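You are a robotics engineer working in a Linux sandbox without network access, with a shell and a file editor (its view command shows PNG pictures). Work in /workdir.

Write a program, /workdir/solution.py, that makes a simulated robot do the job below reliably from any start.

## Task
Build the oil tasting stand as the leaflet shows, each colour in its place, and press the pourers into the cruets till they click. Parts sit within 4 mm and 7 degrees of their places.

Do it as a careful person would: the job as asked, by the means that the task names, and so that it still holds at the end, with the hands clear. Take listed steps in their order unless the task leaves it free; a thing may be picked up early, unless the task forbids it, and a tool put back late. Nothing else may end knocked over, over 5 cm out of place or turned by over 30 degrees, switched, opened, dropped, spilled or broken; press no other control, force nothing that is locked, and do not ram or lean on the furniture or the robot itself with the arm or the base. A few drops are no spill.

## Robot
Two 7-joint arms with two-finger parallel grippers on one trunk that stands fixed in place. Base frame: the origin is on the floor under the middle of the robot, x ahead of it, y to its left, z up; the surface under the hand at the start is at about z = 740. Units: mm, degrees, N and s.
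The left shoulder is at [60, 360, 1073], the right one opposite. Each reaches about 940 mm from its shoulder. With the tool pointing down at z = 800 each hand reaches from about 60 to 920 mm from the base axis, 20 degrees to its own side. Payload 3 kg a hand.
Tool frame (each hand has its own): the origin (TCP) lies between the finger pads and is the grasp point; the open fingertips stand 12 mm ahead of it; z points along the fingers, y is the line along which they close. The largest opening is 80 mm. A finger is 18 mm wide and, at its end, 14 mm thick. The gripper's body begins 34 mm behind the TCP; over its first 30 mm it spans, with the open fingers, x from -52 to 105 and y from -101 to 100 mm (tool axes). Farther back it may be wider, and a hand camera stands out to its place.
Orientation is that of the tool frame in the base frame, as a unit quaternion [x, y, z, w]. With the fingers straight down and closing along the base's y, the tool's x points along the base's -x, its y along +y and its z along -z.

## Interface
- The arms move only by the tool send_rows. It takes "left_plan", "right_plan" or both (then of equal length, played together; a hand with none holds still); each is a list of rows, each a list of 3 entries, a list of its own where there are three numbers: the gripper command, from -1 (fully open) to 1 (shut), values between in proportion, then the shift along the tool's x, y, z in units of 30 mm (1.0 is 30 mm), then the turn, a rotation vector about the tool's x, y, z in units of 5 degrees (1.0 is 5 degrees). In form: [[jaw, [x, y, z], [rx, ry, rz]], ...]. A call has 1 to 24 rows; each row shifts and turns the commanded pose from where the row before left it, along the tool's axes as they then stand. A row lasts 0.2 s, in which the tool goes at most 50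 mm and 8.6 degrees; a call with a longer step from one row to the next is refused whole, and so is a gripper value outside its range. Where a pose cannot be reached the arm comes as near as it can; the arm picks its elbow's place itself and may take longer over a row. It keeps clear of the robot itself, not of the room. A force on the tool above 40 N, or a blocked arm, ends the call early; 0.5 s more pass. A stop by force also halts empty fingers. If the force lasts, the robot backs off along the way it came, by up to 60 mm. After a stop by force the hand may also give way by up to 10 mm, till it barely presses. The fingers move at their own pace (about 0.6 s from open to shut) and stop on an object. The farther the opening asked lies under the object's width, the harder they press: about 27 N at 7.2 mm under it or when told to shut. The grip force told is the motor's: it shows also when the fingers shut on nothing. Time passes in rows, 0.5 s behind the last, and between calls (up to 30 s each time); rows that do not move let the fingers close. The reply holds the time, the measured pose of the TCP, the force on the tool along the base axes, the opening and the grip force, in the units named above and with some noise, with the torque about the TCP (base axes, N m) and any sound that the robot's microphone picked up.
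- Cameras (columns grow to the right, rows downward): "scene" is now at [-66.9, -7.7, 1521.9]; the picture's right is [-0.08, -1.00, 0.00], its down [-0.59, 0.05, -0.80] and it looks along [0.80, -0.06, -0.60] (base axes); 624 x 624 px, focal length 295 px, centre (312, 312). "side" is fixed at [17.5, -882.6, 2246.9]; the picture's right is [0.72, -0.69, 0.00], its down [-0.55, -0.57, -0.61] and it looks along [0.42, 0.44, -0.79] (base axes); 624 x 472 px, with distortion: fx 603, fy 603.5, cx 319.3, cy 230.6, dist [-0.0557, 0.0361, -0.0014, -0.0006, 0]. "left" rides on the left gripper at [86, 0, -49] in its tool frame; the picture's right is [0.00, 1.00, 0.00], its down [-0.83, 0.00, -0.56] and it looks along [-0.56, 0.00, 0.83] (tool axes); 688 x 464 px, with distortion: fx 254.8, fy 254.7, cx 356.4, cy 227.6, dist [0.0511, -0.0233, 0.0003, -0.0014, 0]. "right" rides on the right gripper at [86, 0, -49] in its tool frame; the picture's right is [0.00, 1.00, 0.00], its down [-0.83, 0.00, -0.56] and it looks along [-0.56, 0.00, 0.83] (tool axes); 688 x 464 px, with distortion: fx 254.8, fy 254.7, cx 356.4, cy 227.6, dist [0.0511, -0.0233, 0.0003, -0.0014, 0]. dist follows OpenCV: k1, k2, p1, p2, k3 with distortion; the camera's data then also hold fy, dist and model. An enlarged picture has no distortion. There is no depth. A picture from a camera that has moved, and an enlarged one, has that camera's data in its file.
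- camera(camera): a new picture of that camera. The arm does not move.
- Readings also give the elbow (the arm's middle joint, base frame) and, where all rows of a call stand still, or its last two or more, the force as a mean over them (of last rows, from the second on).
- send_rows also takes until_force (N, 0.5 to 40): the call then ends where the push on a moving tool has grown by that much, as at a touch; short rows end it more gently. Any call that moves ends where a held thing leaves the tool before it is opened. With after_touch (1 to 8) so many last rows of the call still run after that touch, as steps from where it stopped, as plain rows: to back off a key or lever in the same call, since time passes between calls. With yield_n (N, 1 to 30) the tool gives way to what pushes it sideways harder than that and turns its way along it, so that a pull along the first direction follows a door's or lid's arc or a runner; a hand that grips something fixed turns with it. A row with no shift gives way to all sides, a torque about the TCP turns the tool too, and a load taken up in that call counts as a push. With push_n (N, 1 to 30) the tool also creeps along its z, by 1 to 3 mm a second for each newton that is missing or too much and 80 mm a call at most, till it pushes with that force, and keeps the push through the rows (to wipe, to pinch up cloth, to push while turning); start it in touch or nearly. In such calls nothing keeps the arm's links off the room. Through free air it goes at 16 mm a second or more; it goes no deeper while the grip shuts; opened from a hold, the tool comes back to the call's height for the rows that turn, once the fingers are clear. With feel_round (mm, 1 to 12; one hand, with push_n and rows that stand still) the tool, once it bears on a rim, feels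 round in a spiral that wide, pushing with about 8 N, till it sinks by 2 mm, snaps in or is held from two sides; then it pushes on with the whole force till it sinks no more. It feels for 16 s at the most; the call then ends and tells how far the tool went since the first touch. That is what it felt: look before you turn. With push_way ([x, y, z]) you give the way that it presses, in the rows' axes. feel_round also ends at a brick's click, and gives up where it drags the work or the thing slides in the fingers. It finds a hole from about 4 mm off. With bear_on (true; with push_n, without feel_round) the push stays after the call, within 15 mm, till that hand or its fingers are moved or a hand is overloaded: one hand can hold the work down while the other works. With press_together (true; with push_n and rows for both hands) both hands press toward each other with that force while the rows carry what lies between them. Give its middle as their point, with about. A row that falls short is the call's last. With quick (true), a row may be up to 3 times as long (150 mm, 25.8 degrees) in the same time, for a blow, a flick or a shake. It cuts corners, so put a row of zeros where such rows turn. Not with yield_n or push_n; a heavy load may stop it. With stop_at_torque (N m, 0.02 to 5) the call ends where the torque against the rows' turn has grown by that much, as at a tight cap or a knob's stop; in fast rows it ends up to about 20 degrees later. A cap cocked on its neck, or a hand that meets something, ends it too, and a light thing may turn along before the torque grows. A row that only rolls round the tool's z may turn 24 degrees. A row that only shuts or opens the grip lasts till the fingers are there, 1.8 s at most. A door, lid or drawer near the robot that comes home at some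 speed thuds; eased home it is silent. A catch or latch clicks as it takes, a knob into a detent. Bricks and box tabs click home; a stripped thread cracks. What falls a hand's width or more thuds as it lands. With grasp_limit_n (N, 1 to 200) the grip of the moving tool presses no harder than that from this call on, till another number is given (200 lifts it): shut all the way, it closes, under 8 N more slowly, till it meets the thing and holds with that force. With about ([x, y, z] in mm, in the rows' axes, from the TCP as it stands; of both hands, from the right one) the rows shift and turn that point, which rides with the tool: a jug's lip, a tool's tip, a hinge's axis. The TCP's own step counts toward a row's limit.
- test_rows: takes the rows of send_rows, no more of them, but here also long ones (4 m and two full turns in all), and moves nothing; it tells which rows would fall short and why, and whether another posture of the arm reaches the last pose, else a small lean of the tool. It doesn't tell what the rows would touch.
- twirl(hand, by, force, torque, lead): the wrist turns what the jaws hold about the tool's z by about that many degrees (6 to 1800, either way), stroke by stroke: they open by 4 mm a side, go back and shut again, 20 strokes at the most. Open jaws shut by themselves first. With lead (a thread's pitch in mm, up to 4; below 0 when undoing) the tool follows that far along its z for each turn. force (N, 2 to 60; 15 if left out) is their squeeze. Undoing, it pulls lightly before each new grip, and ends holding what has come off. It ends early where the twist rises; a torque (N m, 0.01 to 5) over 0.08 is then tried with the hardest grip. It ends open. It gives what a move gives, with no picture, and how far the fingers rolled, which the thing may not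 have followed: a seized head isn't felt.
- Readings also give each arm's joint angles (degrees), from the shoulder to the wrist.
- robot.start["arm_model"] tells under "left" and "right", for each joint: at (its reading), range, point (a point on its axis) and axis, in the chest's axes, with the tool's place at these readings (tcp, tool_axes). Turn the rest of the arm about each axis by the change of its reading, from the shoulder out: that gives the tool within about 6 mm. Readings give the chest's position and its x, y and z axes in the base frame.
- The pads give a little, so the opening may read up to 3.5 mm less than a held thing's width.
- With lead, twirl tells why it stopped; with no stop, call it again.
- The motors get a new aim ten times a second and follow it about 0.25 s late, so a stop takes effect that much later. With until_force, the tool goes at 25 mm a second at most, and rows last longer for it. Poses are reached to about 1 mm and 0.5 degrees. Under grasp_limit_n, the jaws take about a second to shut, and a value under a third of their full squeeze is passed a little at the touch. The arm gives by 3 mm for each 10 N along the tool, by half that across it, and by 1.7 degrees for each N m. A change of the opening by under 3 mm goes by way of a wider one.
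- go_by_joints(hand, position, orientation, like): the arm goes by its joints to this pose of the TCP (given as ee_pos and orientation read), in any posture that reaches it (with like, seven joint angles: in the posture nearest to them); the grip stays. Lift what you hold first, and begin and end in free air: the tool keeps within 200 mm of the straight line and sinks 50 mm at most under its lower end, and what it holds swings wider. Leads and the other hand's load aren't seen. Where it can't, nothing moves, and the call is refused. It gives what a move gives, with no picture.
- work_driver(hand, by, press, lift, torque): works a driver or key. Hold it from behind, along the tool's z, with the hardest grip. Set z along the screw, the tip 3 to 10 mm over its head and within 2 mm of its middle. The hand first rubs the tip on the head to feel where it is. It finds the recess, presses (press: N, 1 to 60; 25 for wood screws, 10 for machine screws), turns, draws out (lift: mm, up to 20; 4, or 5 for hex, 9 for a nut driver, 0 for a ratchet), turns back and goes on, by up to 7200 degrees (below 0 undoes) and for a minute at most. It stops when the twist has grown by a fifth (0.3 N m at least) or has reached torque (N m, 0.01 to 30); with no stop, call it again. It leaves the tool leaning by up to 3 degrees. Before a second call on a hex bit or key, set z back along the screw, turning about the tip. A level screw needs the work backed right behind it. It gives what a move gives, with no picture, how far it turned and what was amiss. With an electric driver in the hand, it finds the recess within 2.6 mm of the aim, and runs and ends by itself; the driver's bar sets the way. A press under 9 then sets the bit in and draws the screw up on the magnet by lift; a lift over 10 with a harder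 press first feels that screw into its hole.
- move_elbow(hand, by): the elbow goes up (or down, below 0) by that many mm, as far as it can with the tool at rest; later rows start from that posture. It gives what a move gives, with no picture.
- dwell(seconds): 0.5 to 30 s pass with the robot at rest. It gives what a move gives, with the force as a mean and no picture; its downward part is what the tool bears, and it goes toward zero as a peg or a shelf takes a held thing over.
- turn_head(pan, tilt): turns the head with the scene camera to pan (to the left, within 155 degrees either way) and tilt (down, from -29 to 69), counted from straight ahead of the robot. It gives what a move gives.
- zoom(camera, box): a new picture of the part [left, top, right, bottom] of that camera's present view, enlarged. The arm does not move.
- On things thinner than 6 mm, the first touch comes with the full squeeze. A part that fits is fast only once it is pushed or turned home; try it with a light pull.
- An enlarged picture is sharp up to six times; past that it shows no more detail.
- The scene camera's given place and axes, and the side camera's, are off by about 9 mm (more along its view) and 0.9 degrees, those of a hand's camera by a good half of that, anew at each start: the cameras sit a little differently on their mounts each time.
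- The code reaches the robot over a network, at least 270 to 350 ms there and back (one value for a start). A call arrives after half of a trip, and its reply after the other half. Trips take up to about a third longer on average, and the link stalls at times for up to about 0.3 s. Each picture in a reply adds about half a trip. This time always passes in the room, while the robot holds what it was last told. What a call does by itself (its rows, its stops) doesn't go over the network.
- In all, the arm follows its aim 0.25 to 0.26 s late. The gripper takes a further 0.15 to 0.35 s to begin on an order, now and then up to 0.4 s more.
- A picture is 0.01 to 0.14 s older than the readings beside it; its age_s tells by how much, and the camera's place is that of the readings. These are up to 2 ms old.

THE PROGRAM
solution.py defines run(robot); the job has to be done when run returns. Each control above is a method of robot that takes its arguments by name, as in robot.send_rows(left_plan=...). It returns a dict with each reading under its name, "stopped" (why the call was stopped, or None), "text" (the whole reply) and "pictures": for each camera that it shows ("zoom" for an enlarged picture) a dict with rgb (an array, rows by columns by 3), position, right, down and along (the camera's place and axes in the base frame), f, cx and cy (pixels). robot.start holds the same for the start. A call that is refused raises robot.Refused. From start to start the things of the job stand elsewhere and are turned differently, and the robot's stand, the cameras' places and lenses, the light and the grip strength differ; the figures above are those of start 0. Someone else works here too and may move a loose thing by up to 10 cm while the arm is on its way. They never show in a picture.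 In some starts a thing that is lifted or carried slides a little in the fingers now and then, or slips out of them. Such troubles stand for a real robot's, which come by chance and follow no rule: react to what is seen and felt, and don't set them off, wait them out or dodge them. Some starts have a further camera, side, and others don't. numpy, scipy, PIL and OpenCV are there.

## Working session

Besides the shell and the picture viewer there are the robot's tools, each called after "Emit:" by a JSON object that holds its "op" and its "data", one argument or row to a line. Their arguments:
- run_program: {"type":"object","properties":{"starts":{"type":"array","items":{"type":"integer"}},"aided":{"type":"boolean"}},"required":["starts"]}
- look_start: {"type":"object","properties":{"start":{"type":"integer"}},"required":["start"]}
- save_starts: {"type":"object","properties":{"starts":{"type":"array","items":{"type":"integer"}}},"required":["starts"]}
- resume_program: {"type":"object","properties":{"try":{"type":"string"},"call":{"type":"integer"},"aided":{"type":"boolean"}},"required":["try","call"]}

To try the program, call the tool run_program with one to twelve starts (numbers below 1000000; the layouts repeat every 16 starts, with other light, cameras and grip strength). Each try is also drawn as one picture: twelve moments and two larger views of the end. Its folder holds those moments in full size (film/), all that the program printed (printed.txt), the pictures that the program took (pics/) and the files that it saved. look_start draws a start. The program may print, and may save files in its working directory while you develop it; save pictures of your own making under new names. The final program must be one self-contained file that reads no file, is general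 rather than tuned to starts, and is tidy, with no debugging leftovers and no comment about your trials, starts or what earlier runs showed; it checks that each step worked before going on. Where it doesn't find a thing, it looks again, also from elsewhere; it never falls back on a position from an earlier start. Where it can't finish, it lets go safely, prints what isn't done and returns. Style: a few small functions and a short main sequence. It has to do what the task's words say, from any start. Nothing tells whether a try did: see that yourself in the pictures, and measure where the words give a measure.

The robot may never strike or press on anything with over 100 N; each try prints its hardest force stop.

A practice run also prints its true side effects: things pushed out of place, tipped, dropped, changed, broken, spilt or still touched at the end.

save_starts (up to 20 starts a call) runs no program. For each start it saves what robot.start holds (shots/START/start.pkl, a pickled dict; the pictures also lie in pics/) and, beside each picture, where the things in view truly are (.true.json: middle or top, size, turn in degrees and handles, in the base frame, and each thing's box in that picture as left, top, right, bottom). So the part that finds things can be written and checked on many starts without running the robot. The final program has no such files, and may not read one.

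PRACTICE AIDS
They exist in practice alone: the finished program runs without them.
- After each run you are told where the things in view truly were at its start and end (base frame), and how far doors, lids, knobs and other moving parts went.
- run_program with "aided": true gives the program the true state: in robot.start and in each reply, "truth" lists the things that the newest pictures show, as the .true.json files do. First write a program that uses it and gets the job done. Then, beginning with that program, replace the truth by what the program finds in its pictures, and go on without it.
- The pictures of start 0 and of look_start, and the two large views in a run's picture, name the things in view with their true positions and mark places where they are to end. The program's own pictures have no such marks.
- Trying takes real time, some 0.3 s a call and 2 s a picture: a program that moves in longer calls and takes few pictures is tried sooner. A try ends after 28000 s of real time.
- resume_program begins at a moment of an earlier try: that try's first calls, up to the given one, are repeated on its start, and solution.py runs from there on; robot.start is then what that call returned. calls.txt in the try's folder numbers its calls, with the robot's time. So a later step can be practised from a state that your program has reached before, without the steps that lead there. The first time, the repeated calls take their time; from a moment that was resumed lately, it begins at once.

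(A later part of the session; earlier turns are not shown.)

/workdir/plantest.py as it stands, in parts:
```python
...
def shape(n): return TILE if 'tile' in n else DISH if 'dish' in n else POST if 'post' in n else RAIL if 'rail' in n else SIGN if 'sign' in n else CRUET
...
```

View /workdir/v/a.png

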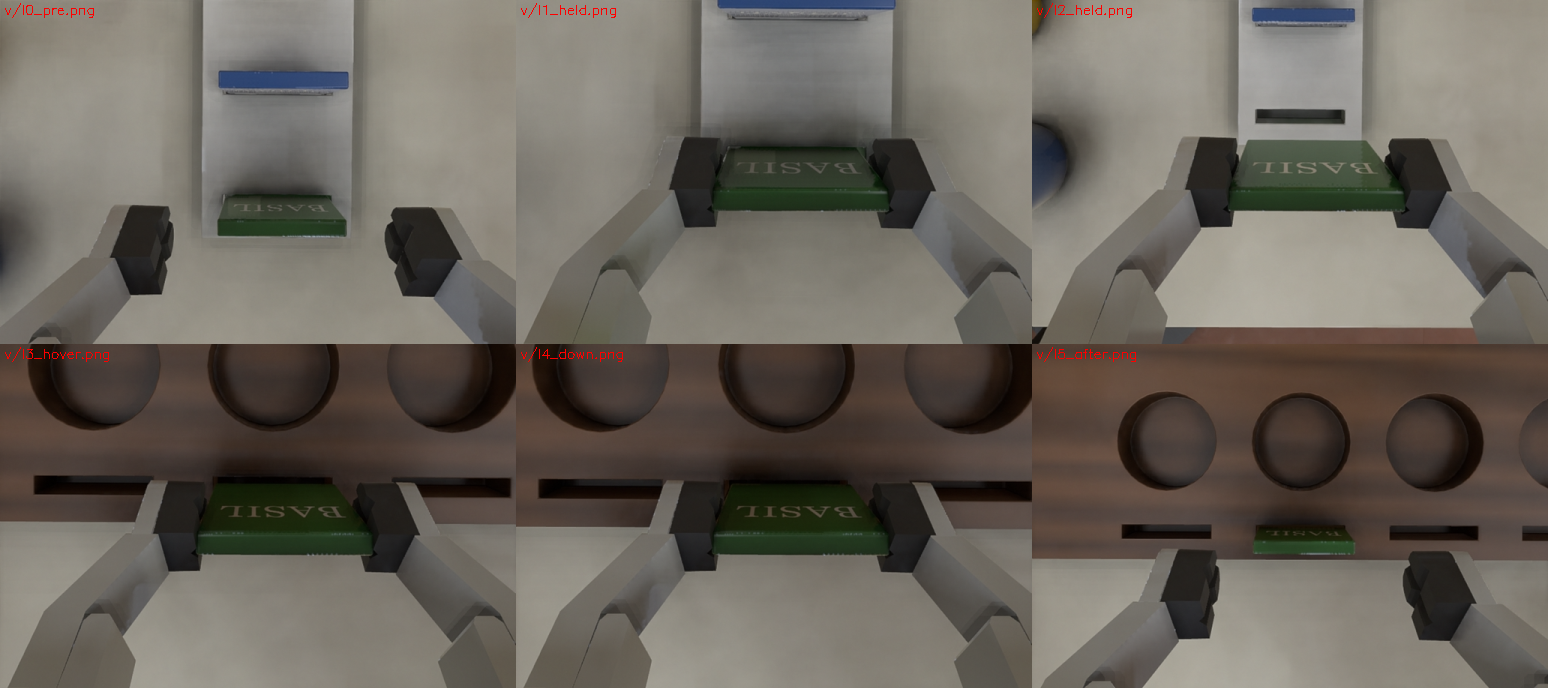

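```bash
cd /workdir && ls -la . src runs shots | head -120 && cat src/a_geometry.py src/c_plan.py
```

```text
.:
total 84
drwxr-xr-x  8 agent agent 4096 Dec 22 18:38 .
drwxr-xr-x 22 root  root  4096 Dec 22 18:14 ..
-rw-r--r--  1 agent agent  559 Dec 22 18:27 ba0.pkl
-rw-r--r--  1 agent agent 4112 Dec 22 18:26 ba0.py
-rw-r--r--  1 agent agent 4221 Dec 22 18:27 ba1.py
-rw-r--r--  1 agent agent 1959 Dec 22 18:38 colours.py
-rw-r--r--  1 agent agent 1568 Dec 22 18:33 dims.py
-rw-r--r--  1 agent agent 2191 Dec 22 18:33 explib.py
-rw-r--r--  1 agent agent 2675 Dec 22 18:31 meas.py
-rw-r--r--  1 agent agent  782 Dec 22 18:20 montage.py
drwxr-xr-x  2 agent agent 4096 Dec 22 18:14 pics
-rw-r--r--  1 agent agent 2030 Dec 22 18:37 plantest.py
drwxr-xr-x  6 agent agent 4096 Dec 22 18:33 runs
drwxr-xr-x 26 agent agent 4096 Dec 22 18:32 shots
-rw-r--r--  1 agent agent  325 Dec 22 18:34 showlog.py
-rw-r--r--  1 agent agent 3526 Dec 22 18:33 solution.py
drwxr-xr-x  2 agent agent 4096 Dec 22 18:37 src
drwxr-xr-x  3 agent agent 4096 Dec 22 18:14 start0
drwxr-xr-x  2 agent agent 4096 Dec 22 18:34 v

runs:
total 24
drwxr-xr-x 6 agent agent 4096 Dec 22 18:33 .
drwxr-xr-x 8 agent agent 4096 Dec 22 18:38 ..
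drwxr-xr-x 4 agent agent 4096 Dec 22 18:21 002_start0
drwxr-xr-x 4 agent agent 4096 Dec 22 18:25 003_start0
drwxr-xr-x 4 agent agent 4096 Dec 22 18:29 004_start0
drwxr-xr-x 4 agent agent 4096 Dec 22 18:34 006_start0

shots:
total 104
drwxr-xr-x 26 agent agent 4096 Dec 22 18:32 .
drwxr-xr-x  8 agent agent 4096 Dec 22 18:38 ..
drwxr-xr-x  3 agent agent 4096 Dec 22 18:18 0
drwxr-xr-x  3 agent agent 4096 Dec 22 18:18 1
drwxr-xr-x  3 agent agent 4096 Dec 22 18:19 10
drwxr-xr-x  3 agent agent 4096 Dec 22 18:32 1000
drwxr-xr-x  3 agent agent 4096 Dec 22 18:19 11
drwxr-xr-x  3 agent agent 4096 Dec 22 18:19 12
drwxr-xr-x  3 agent agent 4096 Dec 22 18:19 13
drwxr-xr-x  3 agent agent 4096 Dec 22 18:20 14
drwxr-xr-x  3 agent agent 4096 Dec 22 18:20 15
drwxr-xr-x  3 agent agent 4096 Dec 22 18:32 16
drwxr-xr-x  3 agent agent 4096 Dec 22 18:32 17
drwxr-xr-x  3 agent agent 4096 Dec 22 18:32 18
drwxr-xr-x  3 agent agent 4096 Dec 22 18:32 19
drwxr-xr-x  3 agent agent 4096 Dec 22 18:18 2
drwxr-xr-x  3 agent agent 4096 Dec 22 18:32 2001
drwxr-xr-x  3 agent agent 4096 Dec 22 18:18 3
drwxr-xr-x  3 agent agent 4096 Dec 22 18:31 30002
drwxr-xr-x  3 agent agent 4096 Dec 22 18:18 4
drwxr-xr-x  3 agent agent 4096 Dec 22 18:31 400003
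drwxr-xr-x  3 agent agent 4096 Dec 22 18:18 5
drwxr-xr-x  3 agent agent 4096 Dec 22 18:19 6
drwxr-xr-x  3 agent agent 4096 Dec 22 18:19 7
drwxr-xr-x  3 agent agent 4096 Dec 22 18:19 8
drwxr-xr-x  3 agent agent 4096 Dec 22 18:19 9

src:
total 20
drwxr-xr-x 2 agent agent 4096 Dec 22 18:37 .
drwxr-xr-x 8 agent agent 4096 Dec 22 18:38 ..
-rw-r--r-- 1 agent agent 4994 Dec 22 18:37 a_geometry.py
-rw-r--r-- 1 agent agent 2834 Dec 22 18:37 c_plan.py
"""Builds the oil tasting stand in the order of its leaflet. Lengths in mm, angles in degrees."""
import itertools

import cv2
import numpy as np
from scipy.optimize import least_squares
from scipy.spatial.distance import cdist
from scipy.spatial.transform import Rotation


class Trouble(Exception):
    """A step went wrong; the text says how."""


# ---------------------------------------------------------------- poses (4 x 4 matrices)

def shift(x=0.0, y=0.0, z=0.0):
    pose = np.eye(4)
    pose[:3, 3] = x, y, z
    return pose


def turn(x=0.0, y=0.0, z=0.0):
    pose = np.eye(4)
    pose[:3, :3] = cv2.Rodrigues(np.radians([x, y, z], dtype=float))[0]
    return pose


def nudge(six):
    return shift(*six[:3]) @ turn(*six[3:])


def inv(pose):
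    return np.linalg.inv(pose)


def apply(pose, points):
    return points @ pose[:3, :3].T + pose[:3, 3]


def rotvec(pose):
    return Rotation.from_matrix(pose[:3, :3]).as_rotvec(degrees=True)


def heading(pose):
    return np.degrees(np.arctan2(pose[1, 0], pose[0, 0]))


def lean(pose):
    return np.degrees(np.arccos(np.clip(pose[2, 2], -1, 1)))


def wrap(angle, period=360):
    return (angle + period / 2) % period - period / 2


def distance(a, b):
    return np.linalg.norm(a[:3, 3] - b[:3, 3])


def between(a, b, step, angle=8.0):
    """Evenly spaced poses from a (left out) to b."""
    spin = rotvec(inv(a) @ b)
    count = int(np.ceil(max(distance(a, b) / step, np.linalg.norm(spin) / angle, 1)))
    return [shift(*(b - a)[:3, 3] * t) @ a @ turn(*spin * t) for t in np.arange(1, count + 1) / count]


def attitude(azimuth, pitch):
    """Fingers down, then pitched toward the azimuth; the camera rides on the far side."""
    return turn(z=azimuth) @ turn(y=-pitch) @ turn(x=180)


# ---------------------------------------------------------------- shapes
# A solid is convex: a stack of level rings. A thing's origin is the middle of its foot,
# with x pointing away from the person who faces it.

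def circle(radius, z, x=0.0, y=0.0):
    a = np.linspace(0, 2 * np.pi, 48, endpoint=False)
    return np.c_[x + radius * np.cos(a), y + radius * np.sin(a), np.full(len(a), z)]


def oblong(depth, width, z, x=0.0, y=0.0, bevel=0.0):
    a, b = depth / 2, width / 2
    half = [(a, bevel - b), (a, b - bevel), (a - bevel, b), (bevel - a, b)]
    return np.array([(x + s * u, y + s * v, z) for s in (1, -1) for u, v in half])


def turned(*profile, x=0.0):
    return np.array([circle(radius, z, x) for radius, z in profile])


def block(depth, width, low, high, bevel=0.0):
    levels = (2 * bevel, low), (0, low + bevel), (0, high - bevel), (2 * bevel, high)
    return np.array([oblong(depth - cut, width - cut, z, bevel=bevel) for cut, z in levels])


def resample(ring, step):
    """Points at even steps round a closed polygon, and the side that each lies on."""
    sides = np.roll(ring, -1, 0) - ring
    lengths = np.linalg.norm(sides, axis=1)
    ends = np.cumsum(lengths)
    count = max(int(ends[-1] / step), 1)
    at = (np.arange(count) + 0.5) * ends[-1] / count
    side = np.minimum(np.searchsorted(ends, at), len(ring) - 1)
    share = 1 - (ends[side] - at) / np.maximum(lengths[side], 1e-9)
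    return side, share


def on_ring(ring, side, share):
    return ring[side] + share[:, None] * (ring[(side + 1) % len(ring)] - ring[side])


class Shape:
    """Solids, and the rims of the holes in their top faces."""

    def __init__(self, solids, rims=(), step=5.0):
        self.solids, self.rims = solids, list(rims)
        self.corners = np.concatenate([solid.reshape(-1, 3) for solid in solids])
        self.height = self.corners[:, 2].max()
        self.boxes = np.array([(solid.min((0, 1)), solid.max((0, 1))) for solid in solids])
        rings = [low + (high - low) * t for solid in solids for low, high in zip(solid, solid[1:])
                 for t in np.linspace(1, 0, int(np.abs(high - low).max() / step) + 1, endpoint=False)]
        self.skin = np.concatenate([on_ring(ring, *resample(ring, step)) for ring in rings])


LANES = (102, 34, -34, -102)
BOARD_TOP = 22.0
BOARD = Shape([block(188, 360, 0, BOARD_TOP)],
              [oblong(7.2, 45.2, BOARD_TOP, -80, y) for y in LANES]
              + [circle(24.9, BOARD_TOP, -34, y) for y in LANES]
              + [oblong(25, 25, BOARD_TOP, 36, y) for y in (156, -156)] + [oblong(14.8, 25, BOARD_TOP, 79)])
TILE = Shape([block(6, 44, 0, 40, 0.4)])
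DISH = Shape([turned((23, 0), (24, 1), (24, 29), (23, 30))], [circle(20.5, 30)])
POST = Shape([block(24, 24, 0, 67, 0.8), turned((4, 67), (4, 81.5), (2.8, 84), (1, 85))])
RAIL = Shape([block(58, 344, 0, 10, 0.3)],
             [circle(23, 10, 0, y) for y in LANES] + [circle(4.8, 10, 0, y) for y in (156, -156)])
CRUET = Shape([turned((21, 0), (22, 1), (22, 76), (20, 84), (12, 96)), turned((12, 96), (12, 115))],
              [circle(7, 115)])
POURER = Shape([turned((12, 0), (12, 12)), turned((4, 12), (2.3, 45))])
SIGN = Shape([block(14, 24, 0, 177, 0.8), block(8, 130, 177, 221, 0.4)])


# ---------------------------------------------------------------- room for the hand

HAND_BOXES = np.array([
    [(-22, -102, -50), (22, 102, -34)], [(-32, -104, -98), (32, 104, -50)],      # palm
    [(-52, -16, -82), (-28, 16, -40)], [(-48, -92, -160), (48, 92, -98)],        # its back, flange
    [(72, -15, -72), (105, 15, -34)], [(30, -7, -84), (75, 7, -58)]], float)     # camera, its stalk
FINGER_BOXES = np.array([[(-9, 0, -7), (9, 14, 12)], [(-10, 8, -15), (10, 20, -7)],
                         [(-11, 6, -34), (11, 26.5, -15)]], float)
WRIST_BACK, WRIST_OFFSET, WRIST_RADIUS = 207.0, 88.0, 55.0
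ARM_LENGTH = 712.0


def fingers(gap):
    one = FINGER_BOXES + (0, gap / 2, 0)
    return np.concatenate([one, np.sort(one * (1, -1, 1), axis=1)])


def box_distance(boxes, points):
    beyond = np.maximum(boxes[:, None, 0] - points, points - boxes[:, None, 1])
    return (np.linalg.norm(np.maximum(beyond, 0), axis=2) + np.minimum(beyond.max(2), 0)).min(initial=99.0)


def wrist_balls(shoulder):
    """Middles of the balls that the wrist may fill, for a shoulder given in the tool's frame."""
    toward = np.degrees(np.arctan2(shoulder[1], shoulder[0]))
    joint = np.array([(WRIST_OFFSET, y, -WRIST_BACK) for y in (-70, 0, 70)])
    return np.concatenate([apply(turn(z=toward + swing), joint) for swing in (-25, 25)] + [[(0, 0, -WRIST_BACK)]])


def clearance(shoulder, poses, gap, obstacles, load=None):
    """The least distance of the hand, and of its load (shape, pose in the hand), from the obstacles' points."""
    boxes, least = np.concatenate([HAND_BOXES, fingers(gap)]), 99.0
    for pose in poses:
        points = apply(inv(pose), obstacles)
        near = points[(np.abs(points - (25, 0, -70)) < (110, 135, 115)).all(1)]
        wrist = cdist(wrist_balls(apply(inv(pose), shoulder)), points).min(initial=199.0) - WRIST_RADIUS
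        least = min(least, wrist, box_distance(boxes, near))
        if load:
            least = min(least, box_distance(load[0].boxes, apply(inv(load[1]), points)))
        if least < 0:
            break
    return least


def strain(shoulder, pose):
    """How awkward a pose is for the arm with this shoulder; infinite where it is out of reach."""
    x, y, z = apply(inv(pose), shoulder)
    stretch = np.hypot(np.hypot(x, y) - WRIST_OFFSET, z + WRIST_BACK)
    outward = pose[:2, 3] - shoulder[:2]
    azimuth = np.degrees(np.arctan2(pose[0, 1], -pose[1, 1]))
    roll = wrap(np.sign(shoulder[1]) * (azimuth - np.degrees(np.arctan2(outward[1], outward[0]))) - 60) + 60
    forward = np.degrees(np.arcsin(pose[:2, 2] @ outward / np.linalg.norm(outward)))
    if stretch > ARM_LENGTH or not -28 < roll < 140 or forward > 25 + (np.linalg.norm(outward) - 480) / 10:
        return np.inf
    return max(stretch - 680, 0) / 8 + abs(roll - 10) / 50 + max(-roll - 10, 0) / 10
```

```bash
cd /workdir && cat explib.py ba0.py ba1.py montage.py showlog.py; cat plantest.py
```

```text
import numpy as np, cv2, time, pickle
from scipy.spatial.transform import Rotation as Rot
np.set_printoptions(suppress=True,precision=2,linewidth=160)
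DOWN=Rot.from_quat([0,1,0,0])
def ori(yaw=0,pitch=0,flip=180):
    return Rot.from_euler('z',yaw,degrees=True)*Rot.from_euler('y',-pitch,degrees=True)*DOWN*Rot.from_euler('z',flip,degrees=True)
class X:
    def __init__(s,robot): s.robot=robot; s.r=robot.start; s.LOG=[]; s.jaw={'left':-1,'right':-1}
    def P(s,h): return np.array(s.r[h+'_ee_pos'])
    def R(s,h): return Rot.from_quat(s.r[h+'_orientation'])
    def show(s,h,tag,p=None):
        r=s.r; extra={k:v for k,v in r.items() if k not in('pictures','text','truth','stopped','time_s') and not k.startswith(('left','right','chest','head'))}
        print(tag,'at',s.P(h),'err',s.P(h)-p if p is not None else '','F',r[h+'_force'],'T',r[h+'_torque'],'gap',r[h+'_finger_gap'],r[h+'_gripper_force'],r['stopped'],extra,r['time_s'])
    def move(s,h,p,R=None,gap=None,still=0,step=45,**kw):
        if gap is not None: s.jaw[h]=1-gap/40
        p=np.array(p,float);p0=s.P(h); R0=s.R(h); R=R or R0
        rv=(R0.inv()*R).as_rotvec(); d=p-p0
        n=int(max(1,np.ceil(np.linalg.norm(d)/step),np.ceil(np.degrees(np.linalg.norm(rv))/8)))
        rows=[[s.jaw[h],((R0*Rot.from_rotvec(rv*i/n)).inv().apply(d/n)/30).tolist(),(np.degrees(rv)/n/5).tolist()] for i in range(n)]+[[s.jaw[h],[0,0,0],[0,0,0]]]*still
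        for k in range(0,len(rows),24): s.r=s.robot.send_rows(**{h+'_plan':rows[k:k+24]},**kw)
        s.show(h,'move',p)
    def grip(s,h,gap,**kw):
        s.jaw[h]=1-gap/40; s.r=s.robot.send_rows(**{h+'_plan':[[s.jaw[h],[0,0,0],[0,0,0]]]},**kw); s.show(h,'grip')
    def shot(s,cam,box=None,tag=''):
        r=s.robot.zoom(camera=cam,box=box) if box else s.robot.camera(camera=cam)
        p=r['pictures']['zoom' if box else cam]
        s.LOG.append(dict(cam=cam,tag=tag,pic=p,truth=r.get('truth'),r0={k:v for k,v in s.r.items() if k!='pictures'}))
        return r
    def truth(s,name):
        for t in s.LOG[-1]['truth']:
            if name in t['name']: print('   truth',t['name'],t['centre'],t['yaw'],t['tilt'])
    def save(s): pickle.dump(s.LOG,open('log.pkl','wb'))
import pickle,cv2,numpy as np,sys
from scipy.spatial.transform import Rotation as Rot
from scipy.optimize import least_squares
from scipy.ndimage import map_coordinates
L=pickle.load(open(sys.argv[1],'rb'))
L=[l for l in L if l['tag']=='board' and l['cam']!='scene']; OFF=float(sys.argv[2])
def cam(l,d):
    p=l['pic']; R=np.array([p['right'],p['down'],p['along']]).T
    R=Rot.from_matrix(R).as_matrix()
    return p['position']+R@d[:3], R@Rot.from_rotvec(np.radians(d[3:])).as_matrix(),p['f'],p['cx'],p['cy']
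def proj(c,P):
    q=(P-c[0])@c[1]; return np.stack([c[3]+c[2]*q[:,0]/q[:,2],c[4]+c[2]*q[:,1]/q[:,2]],1)
names='x y z yaw W D pitch holex holer slotx slotw slott postx posty postw signx signw signt'.split()
b0=np.array([715,-55,764,0,364,190,68,-34,25,-81,45.5,7,36,158,25.2,80,25.2,15.])
def rect(cx,cy,a,b,n,m):
    t=np.linspace(-.8,.8,n); s=np.linspace(-.85,.85,m); P=[];N=[]
    for sg in(1,-1):
        P+=[(cx+sg*a/2,cy+u*b/2) for u in s]; N+=[(sg,0)]*m
        P+=[(cx+u*a/2,cy+sg*b/2) for u in t]; N+=[(0,sg)]*n
    return P,N
def model(b):
    x,y,z,yaw,W,D,pi,hx,hr,sx,sw,st,px,py,pw,gx,gw,gt=b
    P,N=rect(0,0,D,W,20,40); K=[0]*len(P)
    for k in(-1.5,-.5,.5,1.5):
        p,n=rect(sx,k*pi,st,sw,2,8);P+=p;N+=n;K+=[1]*len(p)
        for a in np.arange(24)*np.pi/12: P.append((hx+hr*np.cos(a),k*pi+hr*np.sin(a)));N.append((np.cos(a),np.sin(a)));K.append(2)
    for s in(1,-1):
        p,n=rect(px,s*py,pw,pw,6,6);P+=p;N+=n;K+=[3]*len(p)
    p,n=rect(gx,0,gt,gw,4,6);P+=p;N+=n;K+=[4]*len(p)
    R=Rot.from_euler('z',yaw,degrees=True).as_matrix()
    P=np.c_[P,np.zeros(len(P))]@R.T+[x,y,z]; N=np.c_[N,np.zeros(len(P))]@R.T
    return P,N,np.array(K)
CI={'left':0,'right':1,'scene':2}
def unpack(v): return v[:18],v[18:].reshape(3,6)
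v=np.r_[b0,np.zeros(18)]
for l in L:
    g=cv2.GaussianBlur(np.log(l['pic']['rgb'].astype(np.float32).mean(2)+8),(0,0),0.8); l['g']=g
def match(l,v,rng):
    b,D=unpack(v); c=cam(l,D[CI[l['cam']]]); P,N,K=model(b)
    T=np.cross(N,[0,0,1]); p=proj(c,P); t=proj(c,P+T*.1)-p; t/=np.linalg.norm(t,axis=1)[:,None]
    n=np.c_[t[:,1],-t[:,0]]; n*=np.sign(((proj(c,P+N*.1)-p)*n).sum(1))[:,None]
    sc=c[2]/np.linalg.norm(P.mean(0)-c[0]); r=max(2.5,rng*sc)
    s=np.arange(-r,r+.01,.25); X=p[:,None]+n[:,None]*s[None,:,None]
    pr=sum(map_coordinates(l['g'],[X[...,1]+k*t[:,1:]-OFF,X[...,0]+k*t[:,:1]-OFF],order=1,mode='nearest') for k in(-2,-1,0,1,2))/5
    gr=np.gradient(pr,axis=1)*4; i=gr[:,1:-1].argmax(1)+1; a=np.arange(len(p))
    den=gr[a,i-1]-2*gr[a,i]+gr[a,i+1]; off=np.clip(.5*(gr[a,i-1]-gr[a,i+1])/np.where(den<0,den,-1),-1,1)
    q=p+n*(s[i]+off*.25)[:,None]; h,w=l['g'].shape
    ok=(gr[a,i]>0.04)&(i>1)&(i<len(s)-2)&(p[:,0]>4)&(p[:,0]<w-4)&(p[:,1]>4)&(p[:,1]<h-4)
    if l['cam']!='scene' and c[2]<400: ok&=~((p[:,1]>355)&(abs(p[:,0]-344)>115)&(abs(p[:,0]-344)<260))
    return ok,q,n,K
for it,rng in enumerate([12,9,6,4,3,2,1.5,1,1]):
    M=[match(l,v,rng) for l in L]
    use=[k for k,l in enumerate(L) if l['cam']!='scene' ]
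    def res(u,each=False):
        b,D=unpack(u); P,N,K=model(b); out=[]
        for k,l in enumerate(L):
            ok,q,n,_=M[k]
            if it<2: ok=ok&(K==0)
            out.append(((proj(cam(l,D[CI[l['cam']]]),P)-q)*n).sum(1)[ok])
        if each: return out
        return np.concatenate(out+[D.ravel()/np.tile([5,5,5,.5,.5,.5],3),(b[4:]-b0[4:])*(10 if it<3 else .01)])
    v=least_squares(res,v,loss='soft_l1',f_scale=.4).x
b,D=unpack(v)
np.set_printoptions(suppress=True); print(dict(zip(names,b.round(2).tolist()))); print(D.round(2))
for l,r in zip(L,res(v,True)): print(l['cam'],len(r),np.median(abs(r)).round(2),end='; ')
pickle.dump(v,open('ba0.pkl','wb'))
print()
M=[match(l,v,1) for l in L]; P,N,K=model(b)
for k,l in enumerate(L):
    ok,q,n,_=M[k]
    if ok.sum()<140: continue
    d0=D[CI[l['cam']]]
    f=lambda d:((proj(cam(l,d0+d),P)-q)*n).sum(1)[ok]
    s=least_squares(f,np.zeros(6),loss='soft_l1',f_scale=.2)
    c0=cam(l,d0);c1=cam(l,d0+s.x); tc=np.array([0,0,120.])
    print(l['cam'],np.median(abs(f(s.x))).round(2),s.x.round(2),'at 120mm',((c1[0]+c1[1]@tc)-(c0[0]+c0[1]@tc)).round(2))
import pickle,cv2,numpy as np,sys
from scipy.spatial.transform import Rotation as Rot
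from scipy.optimize import least_squares
from scipy.ndimage import map_coordinates
L=pickle.load(open(sys.argv[1],'rb'))
L=[l for l in L if l['tag']=='board' and l['cam']!='scene']; OFF=float(sys.argv[2])
def cam(l,d):
    p=l['pic']; R=np.array([p['right'],p['down'],p['along']]).T
    R=Rot.from_matrix(R).as_matrix()
    return p['position']+R@d[:3], R@Rot.from_rotvec(np.radians(d[3:6])).as_matrix(),p['f'],p['cx'],p['cy'],d[6:]
def proj(c,P):
    q=(P-c[0])@c[1]; x=q[:,:2]/q[:,2:]; e=c[5]*.01; x=x*(1+e[0]+e[1]*(x*x).sum(1,keepdims=True))*[1,1+e[4]]+e[2:4]; return x*c[2]+[c[3],c[4]]
names='x y z yaw W D pitch holex holer slotx slotw slott postx posty postw signx signw signt'.split()
b0=np.array([715,-55,764,0,364,190,68,-34,25,-81,45.5,7,36,158,25.2,80,25.2,15.])
def rect(cx,cy,a,b,n,m):
    t=np.linspace(-.8,.8,n); s=np.linspace(-.85,.85,m); P=[];N=[]
    for sg in(1,-1):
        P+=[(cx+sg*a/2,cy+u*b/2) for u in s]; N+=[(sg,0)]*m
        P+=[(cx+u*a/2,cy+sg*b/2) for u in t]; N+=[(0,sg)]*n
    return P,N
def model(b):
    x,y,z,yaw,W,D,pi,hx,hr,sx,sw,st,px,py,pw,gx,gw,gt=b
    P,N=rect(0,0,D,W,20,40); K=[0]*len(P)
    for k in(-1.5,-.5,.5,1.5):
        p,n=rect(sx,k*pi,st,sw,2,8);P+=p;N+=n;K+=[1]*len(p)
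        for a in np.arange(24)*np.pi/12: P.append((hx+hr*np.cos(a),k*pi+hr*np.sin(a)));N.append((np.cos(a),np.sin(a)));K.append(2)
    for s in(1,-1):
        p,n=rect(px,s*py,pw,pw,6,6);P+=p;N+=n;K+=[3]*len(p)
    p,n=rect(gx,0,gt,gw,4,6);P+=p;N+=n;K+=[4]*len(p)
    R=Rot.from_euler('z',yaw,degrees=True).as_matrix()
    P=np.c_[P,np.zeros(len(P))]@R.T+[x,y,z]; N=np.c_[N,np.zeros(len(P))]@R.T
    return P,N,np.array(K)
CI={'left':0,'right':1,'scene':2}
def unpack(v): return v[:18],v[18:].reshape(3,11)
v=np.r_[b0,np.zeros(33)]
for l in L:
    g=cv2.GaussianBlur(l['pic']['rgb'].astype(np.float32).mean(2)/60,(0,0),0.8); l['g']=g
def match(l,v,rng):
    b,D=unpack(v); c=cam(l,D[CI[l['cam']]]); P,N,K=model(b)
    T=np.cross(N,[0,0,1]); p=proj(c,P); t=proj(c,P+T*.1)-p; t/=np.linalg.norm(t,axis=1)[:,None]
    n=np.c_[t[:,1],-t[:,0]]; n*=np.sign(((proj(c,P+N*.1)-p)*n).sum(1))[:,None]
    sc=c[2]/np.linalg.norm(P.mean(0)-c[0]); r=max(2.5,rng*sc)
    s=np.arange(-r,r+.01,.25); X=p[:,None]+n[:,None]*s[None,:,None]
    pr=sum(map_coordinates(l['g'],[X[...,1]+k*t[:,1:]-OFF,X[...,0]+k*t[:,:1]-OFF],order=1,mode='nearest') for k in(-2,-1,0,1,2))/5
    gr=np.gradient(pr,axis=1)*4; i=gr[:,1:-1].argmax(1)+1; a=np.arange(len(p))
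    den=gr[a,i-1]-2*gr[a,i]+gr[a,i+1]; off=np.clip(.5*(gr[a,i-1]-gr[a,i+1])/np.where(den<0,den,-1),-1,1)
    q=p+n*(s[i]+off*.25)[:,None]; h,w=l['g'].shape
    ok=(gr[a,i]>0.04)&(i>1)&(i<len(s)-2)&(p[:,0]>4)&(p[:,0]<w-4)&(p[:,1]>4)&(p[:,1]<h-4)
    if l['cam']!='scene' and c[2]<400: ok&=~((p[:,1]>355)&(abs(p[:,0]-344)>115)&(abs(p[:,0]-344)<260))
    return ok,q,n,K
for it,rng in enumerate([12,9,6,4,3,2,1.5,1,1]):
    M=[match(l,v,rng) for l in L]
    use=[k for k,l in enumerate(L) if l['cam']!='scene' ]
    def res(u,each=False):
        b,D=unpack(u); P,N,K=model(b); out=[]
        for k,l in enumerate(L):
            ok,q,n,_=M[k]
            if it<2: ok=ok&(K==0)
            out.append(((proj(cam(l,D[CI[l['cam']]]),P)-q)*n).sum(1)[ok])
        if each: return out
        return np.concatenate(out+[D.ravel()/np.tile([5,5,5,.5,.5,.5]+([1e-3]*5 if it<3 else [1]*5),3),(b[4:]-b0[4:])*(10 if it<3 else .01)])
    v=least_squares(res,v,loss='soft_l1',f_scale=.4).x
b,D=unpack(v)
np.set_printoptions(suppress=True); print(dict(zip(names,b.round(2).tolist()))); print(D.round(2))
for l,r in zip(L,res(v,True)): print(l['cam'],len(r),np.median(abs(r)).round(2),end='; ')
pickle.dump(v,open('ba0.pkl','wb'))
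print()
M=[match(l,v,1) for l in L]; P,N,K=model(b)
for k,l in enumerate(L):
    ok,q,n,_=M[k]
    if ok.sum()<140: continue
    d0=D[CI[l['cam']]]
    f=lambda d:((proj(cam(l,d0+np.r_[d,[0]*5]),P)-q)*n).sum(1)[ok]
    s=least_squares(f,np.zeros(6),loss='soft_l1',f_scale=.2)
    c0=cam(l,d0);c1=cam(l,d0+np.r_[s.x,[0]*5]); tc=np.array([0,0,120.])
    print(l['cam'],np.median(abs(f(s.x))).round(2),s.x.round(2),'at 120mm',((c1[0]+c1[1]@tc)-(c0[0]+c0[1]@tc)).round(2))
import sys,cv2,numpy as np
def montage(files,out,cols=2,scale=1.0,crop=None):
    ims=[]
    for f in files:
        im=cv2.imread(f)
        if im is None: continue
        if crop: im=im[crop[1]:crop[3],crop[0]:crop[2]]
        im=cv2.resize(im,None,fx=scale,fy=scale,interpolation=cv2.INTER_CUBIC if scale>1 else cv2.INTER_AREA)
        cv2.putText(im,f[-34:],(4,14),0,0.45,(0,0,255),1)
        ims.append(im)
    h=max(i.shape[0] for i in ims); w=max(i.shape[1] for i in ims)
    rows=(len(ims)+cols-1)//cols
    M=np.zeros((rows*h,cols*w,3),np.uint8)
    for k,i in enumerate(ims):
        M[k//cols*h:k//cols*h+i.shape[0],k%cols*w:k%cols*w+i.shape[1]]=i
    cv2.imwrite(out,M)
if __name__=='__main__':
    montage(sys.argv[4:],sys.argv[1],int(sys.argv[2]),float(sys.argv[3]))
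import pickle,cv2,sys
from montage import *
L=pickle.load(open(sys.argv[1],'rb')); idx=eval(sys.argv[4]) if len(sys.argv)>4 else range(len(L))
for i in idx: cv2.imwrite(f"v/l{i}_{L[i]['tag']}.png",L[i]['pic']['rgb'][:,:,::-1])
montage([f"v/l{i}_{L[i]['tag']}.png" for i in idx],'v/a.png',int(sys.argv[2]),float(sys.argv[3]))
import json,time
exec(open('src/a_geometry.py').read()+open('src/c_plan.py').read())
S={'left':np.array([60,360,1073.]),'right':np.array([60,-360,1073.])}
def shape(n): return TILE if 'tile' in n else DISH if 'dish' in n else POST if 'post' in n else RAIL if 'rail' in n else SIGN if 'sign' in n else CRUET
def best(h,pose,azs,lows,gap,obs,dy=0):
    out=[]
    for az in azs:
        for pt in range(0,60,5):
            for low in lows:
                G=pose@shift(0,dy,low+12*np.cos(np.radians(pt))+9*abs(np.sin(np.radians(pt))))@attitude(az,pt)
                ps=[shift(z=d)@G for d in(0,15,30)]
                st=max(strain(S[h],p) for p in ps)
                if st<99: out.append((round(min(clearance(S[h],ps,gap,obs),15)),-round(st+abs(pt-20)/20,1),az,pt,low))
    out.sort(reverse=True); return tuple(float(v) for v in out[0]) if out else None
for s in range(16):
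    T=json.load(open(f'shots/{s}/pics/000_scene.true.json'))['things']
    P=[(t['name'],shape(t['name']),shift(*t['centre'][:2],t['foot_top_z'][0])@turn(z=t['yaw']+90)) for t in T]
    P+=[('pourer',POURER,shift(x,190,756)) for x in(610,666.7,723.3,780)]
    for n,sh,pose in P:
        h='left' if pose[1,3]>0 else 'right'
        def obs(gone): 
            o=np.concatenate([apply(p,k.skin) for m,k,p in P if p is not pose and k not in gone]); return o[np.linalg.norm(o[:,:2]-pose[:2,3],axis=1)<350]
        if sh is POST: b=best(h,pose,(0,90,180,270),(42,54),44,obs((TILE,DISH))); 
        if sh is POST and (b is None or b[0]<8): print(s,h,'post',b,'peg',best(h,pose,range(-90,270,15),(68.5,),30,obs((TILE,DISH))))
        if sh is TILE: b=best(h,pose,(0,),(18,),60,obs(()))
        if sh is DISH: b=best(h,pose,range(-90,270,15),(13,),68,obs((TILE,)))
        if sh is CRUET: b=best(h,pose,range(-90,270,15),(96,),46,obs((TILE,DISH,POST,RAIL)))
        if sh in(TILE,DISH,CRUET) and (b is None or b[0]<8): print(s,n,pose[:2,3],b)
        if sh is RAIL: print(s,'rail',[best('right',pose,(0,),(1.5,),50,obs((TILE,DISH,POST)),dy) for dy in(0,-68)])
```

View /workdir/start0/pics/000_scene.png

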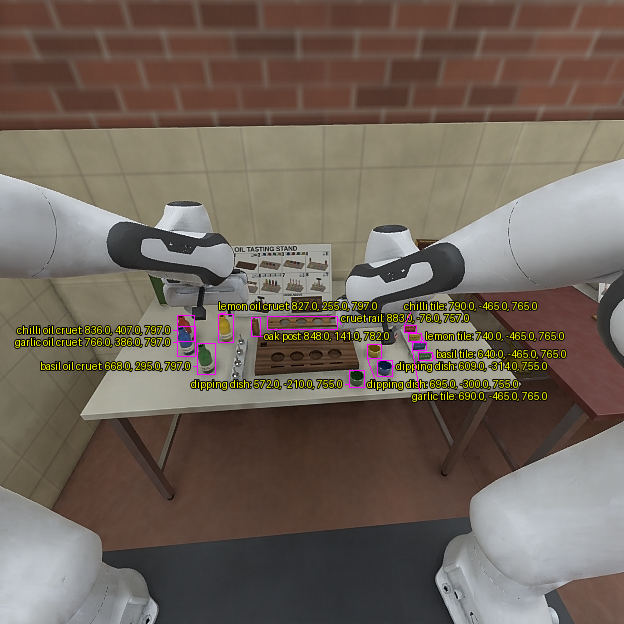

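```bash
cd /workdir && python3 - <<'E'
import pickle
for r in ('003','004','006'):
    L=pickle.load(open(f'runs/{r}_start0/log.pkl','rb'))
    print(r,[(i,l['cam'],l['tag'],l['pic']['rgb'].shape[:2]) for i,l in enumerate(L)])
E
ls runs/002_start0 runs/002_start0/pics | head -40; python3 showlog.py runs/004_start0/log.pkl 3 0.9 "range(0,9)"
```

```text
003 [(0, 'scene', '', (624, 624)), (1, 'scene', 'board', (624, 624)), (2, 'left', 'board', (459, 688)), (3, 'left', 'board', (459, 688)), (4, 'left', 'board', (459, 688)), (5, 'left', 'board', (459, 688)), (6, 'left', 'board', (459, 688)), (7, 'left', 'board', (459, 688)), (8, 'left', 'board', (459, 688)), (9, 'left', 'board', (459, 688)), (10, 'left', 'board', (459, 688)), (11, 'left', 'board', (459, 688)), (12, 'left', 'board', (459, 688)), (13, 'right', 'board', (459, 688)), (14, 'right', 'board', (459, 688)), (15, 'right', 'board', (459, 688)), (16, 'right', 'board', (459, 688)), (17, 'right', 'board', (459, 688)), (18, 'right', 'board', (459, 688)), (19, 'right', 'board', (459, 688)), (20, 'right', 'board', (459, 688)), (21, 'right', 'board', (459, 688)), (22, 'right', 'board', (459, 688)), (23, 'right', 'board', (459, 688)), (24, 'scene', '', (624, 624))]
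004 [(0, 'left', 'side', (459, 688)), (1, 'left', 'cruet', (459, 688)), (2, 'left', 'pourer', (459, 688)), (3, 'left', 'pourers', (459, 688)), (4, 'left', 'post', (459, 688)), (5, 'left', 'leaflet', (459, 688)), (6, 'right', 'rail', (459, 688)), (7, 'right', 'sign', (459, 688)), (8, 'right', 'tiles', (459, 688)), (9, 'right', 'dish', (459, 688)), (10, 'scene', 'hand', (624, 624)), (11, 'scene', 'hand', (624, 624)), (12, 'scene', 'hand', (624, 624)), (13, 'scene', 'hand', (624, 624)), (14, 'scene', 'hand', (624, 624)), (15, 'scene', 'hand', (624, 624))]
006 [(0, 'right', 'pre', (459, 688)), (1, 'right', 'held', (459, 688)), (2, 'right', 'held', (459, 688)), (3, 'right', 'hover', (459, 688)), (4, 'right', 'down', (459, 688)), (5, 'right', 'after', (459, 688))]
runs/002_start0:
calls.txt
film
film.png
pics
printed.txt
solution.py

runs/002_start0/pics:
000_left.json
000_left.png
000_right.json
000_right.png
000_scene.json
000_scene.png
000_side.json
000_side.png
005_scene.json
005_scene.png
006_zoom.json
006_zoom.png
007_zoom.json
007_zoom.png
008_zoom.json
008_zoom.png
009_zoom.json
009_zoom.png
010_zoom.json
010_zoom.png
011_zoom.json
011_zoom.png
012_zoom.json
012_zoom.png
013_zoom.json
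013_zoom.png
014_zoom.json
014_zoom.png
015_zoom.json
015_zoom.png
018_left.json
```

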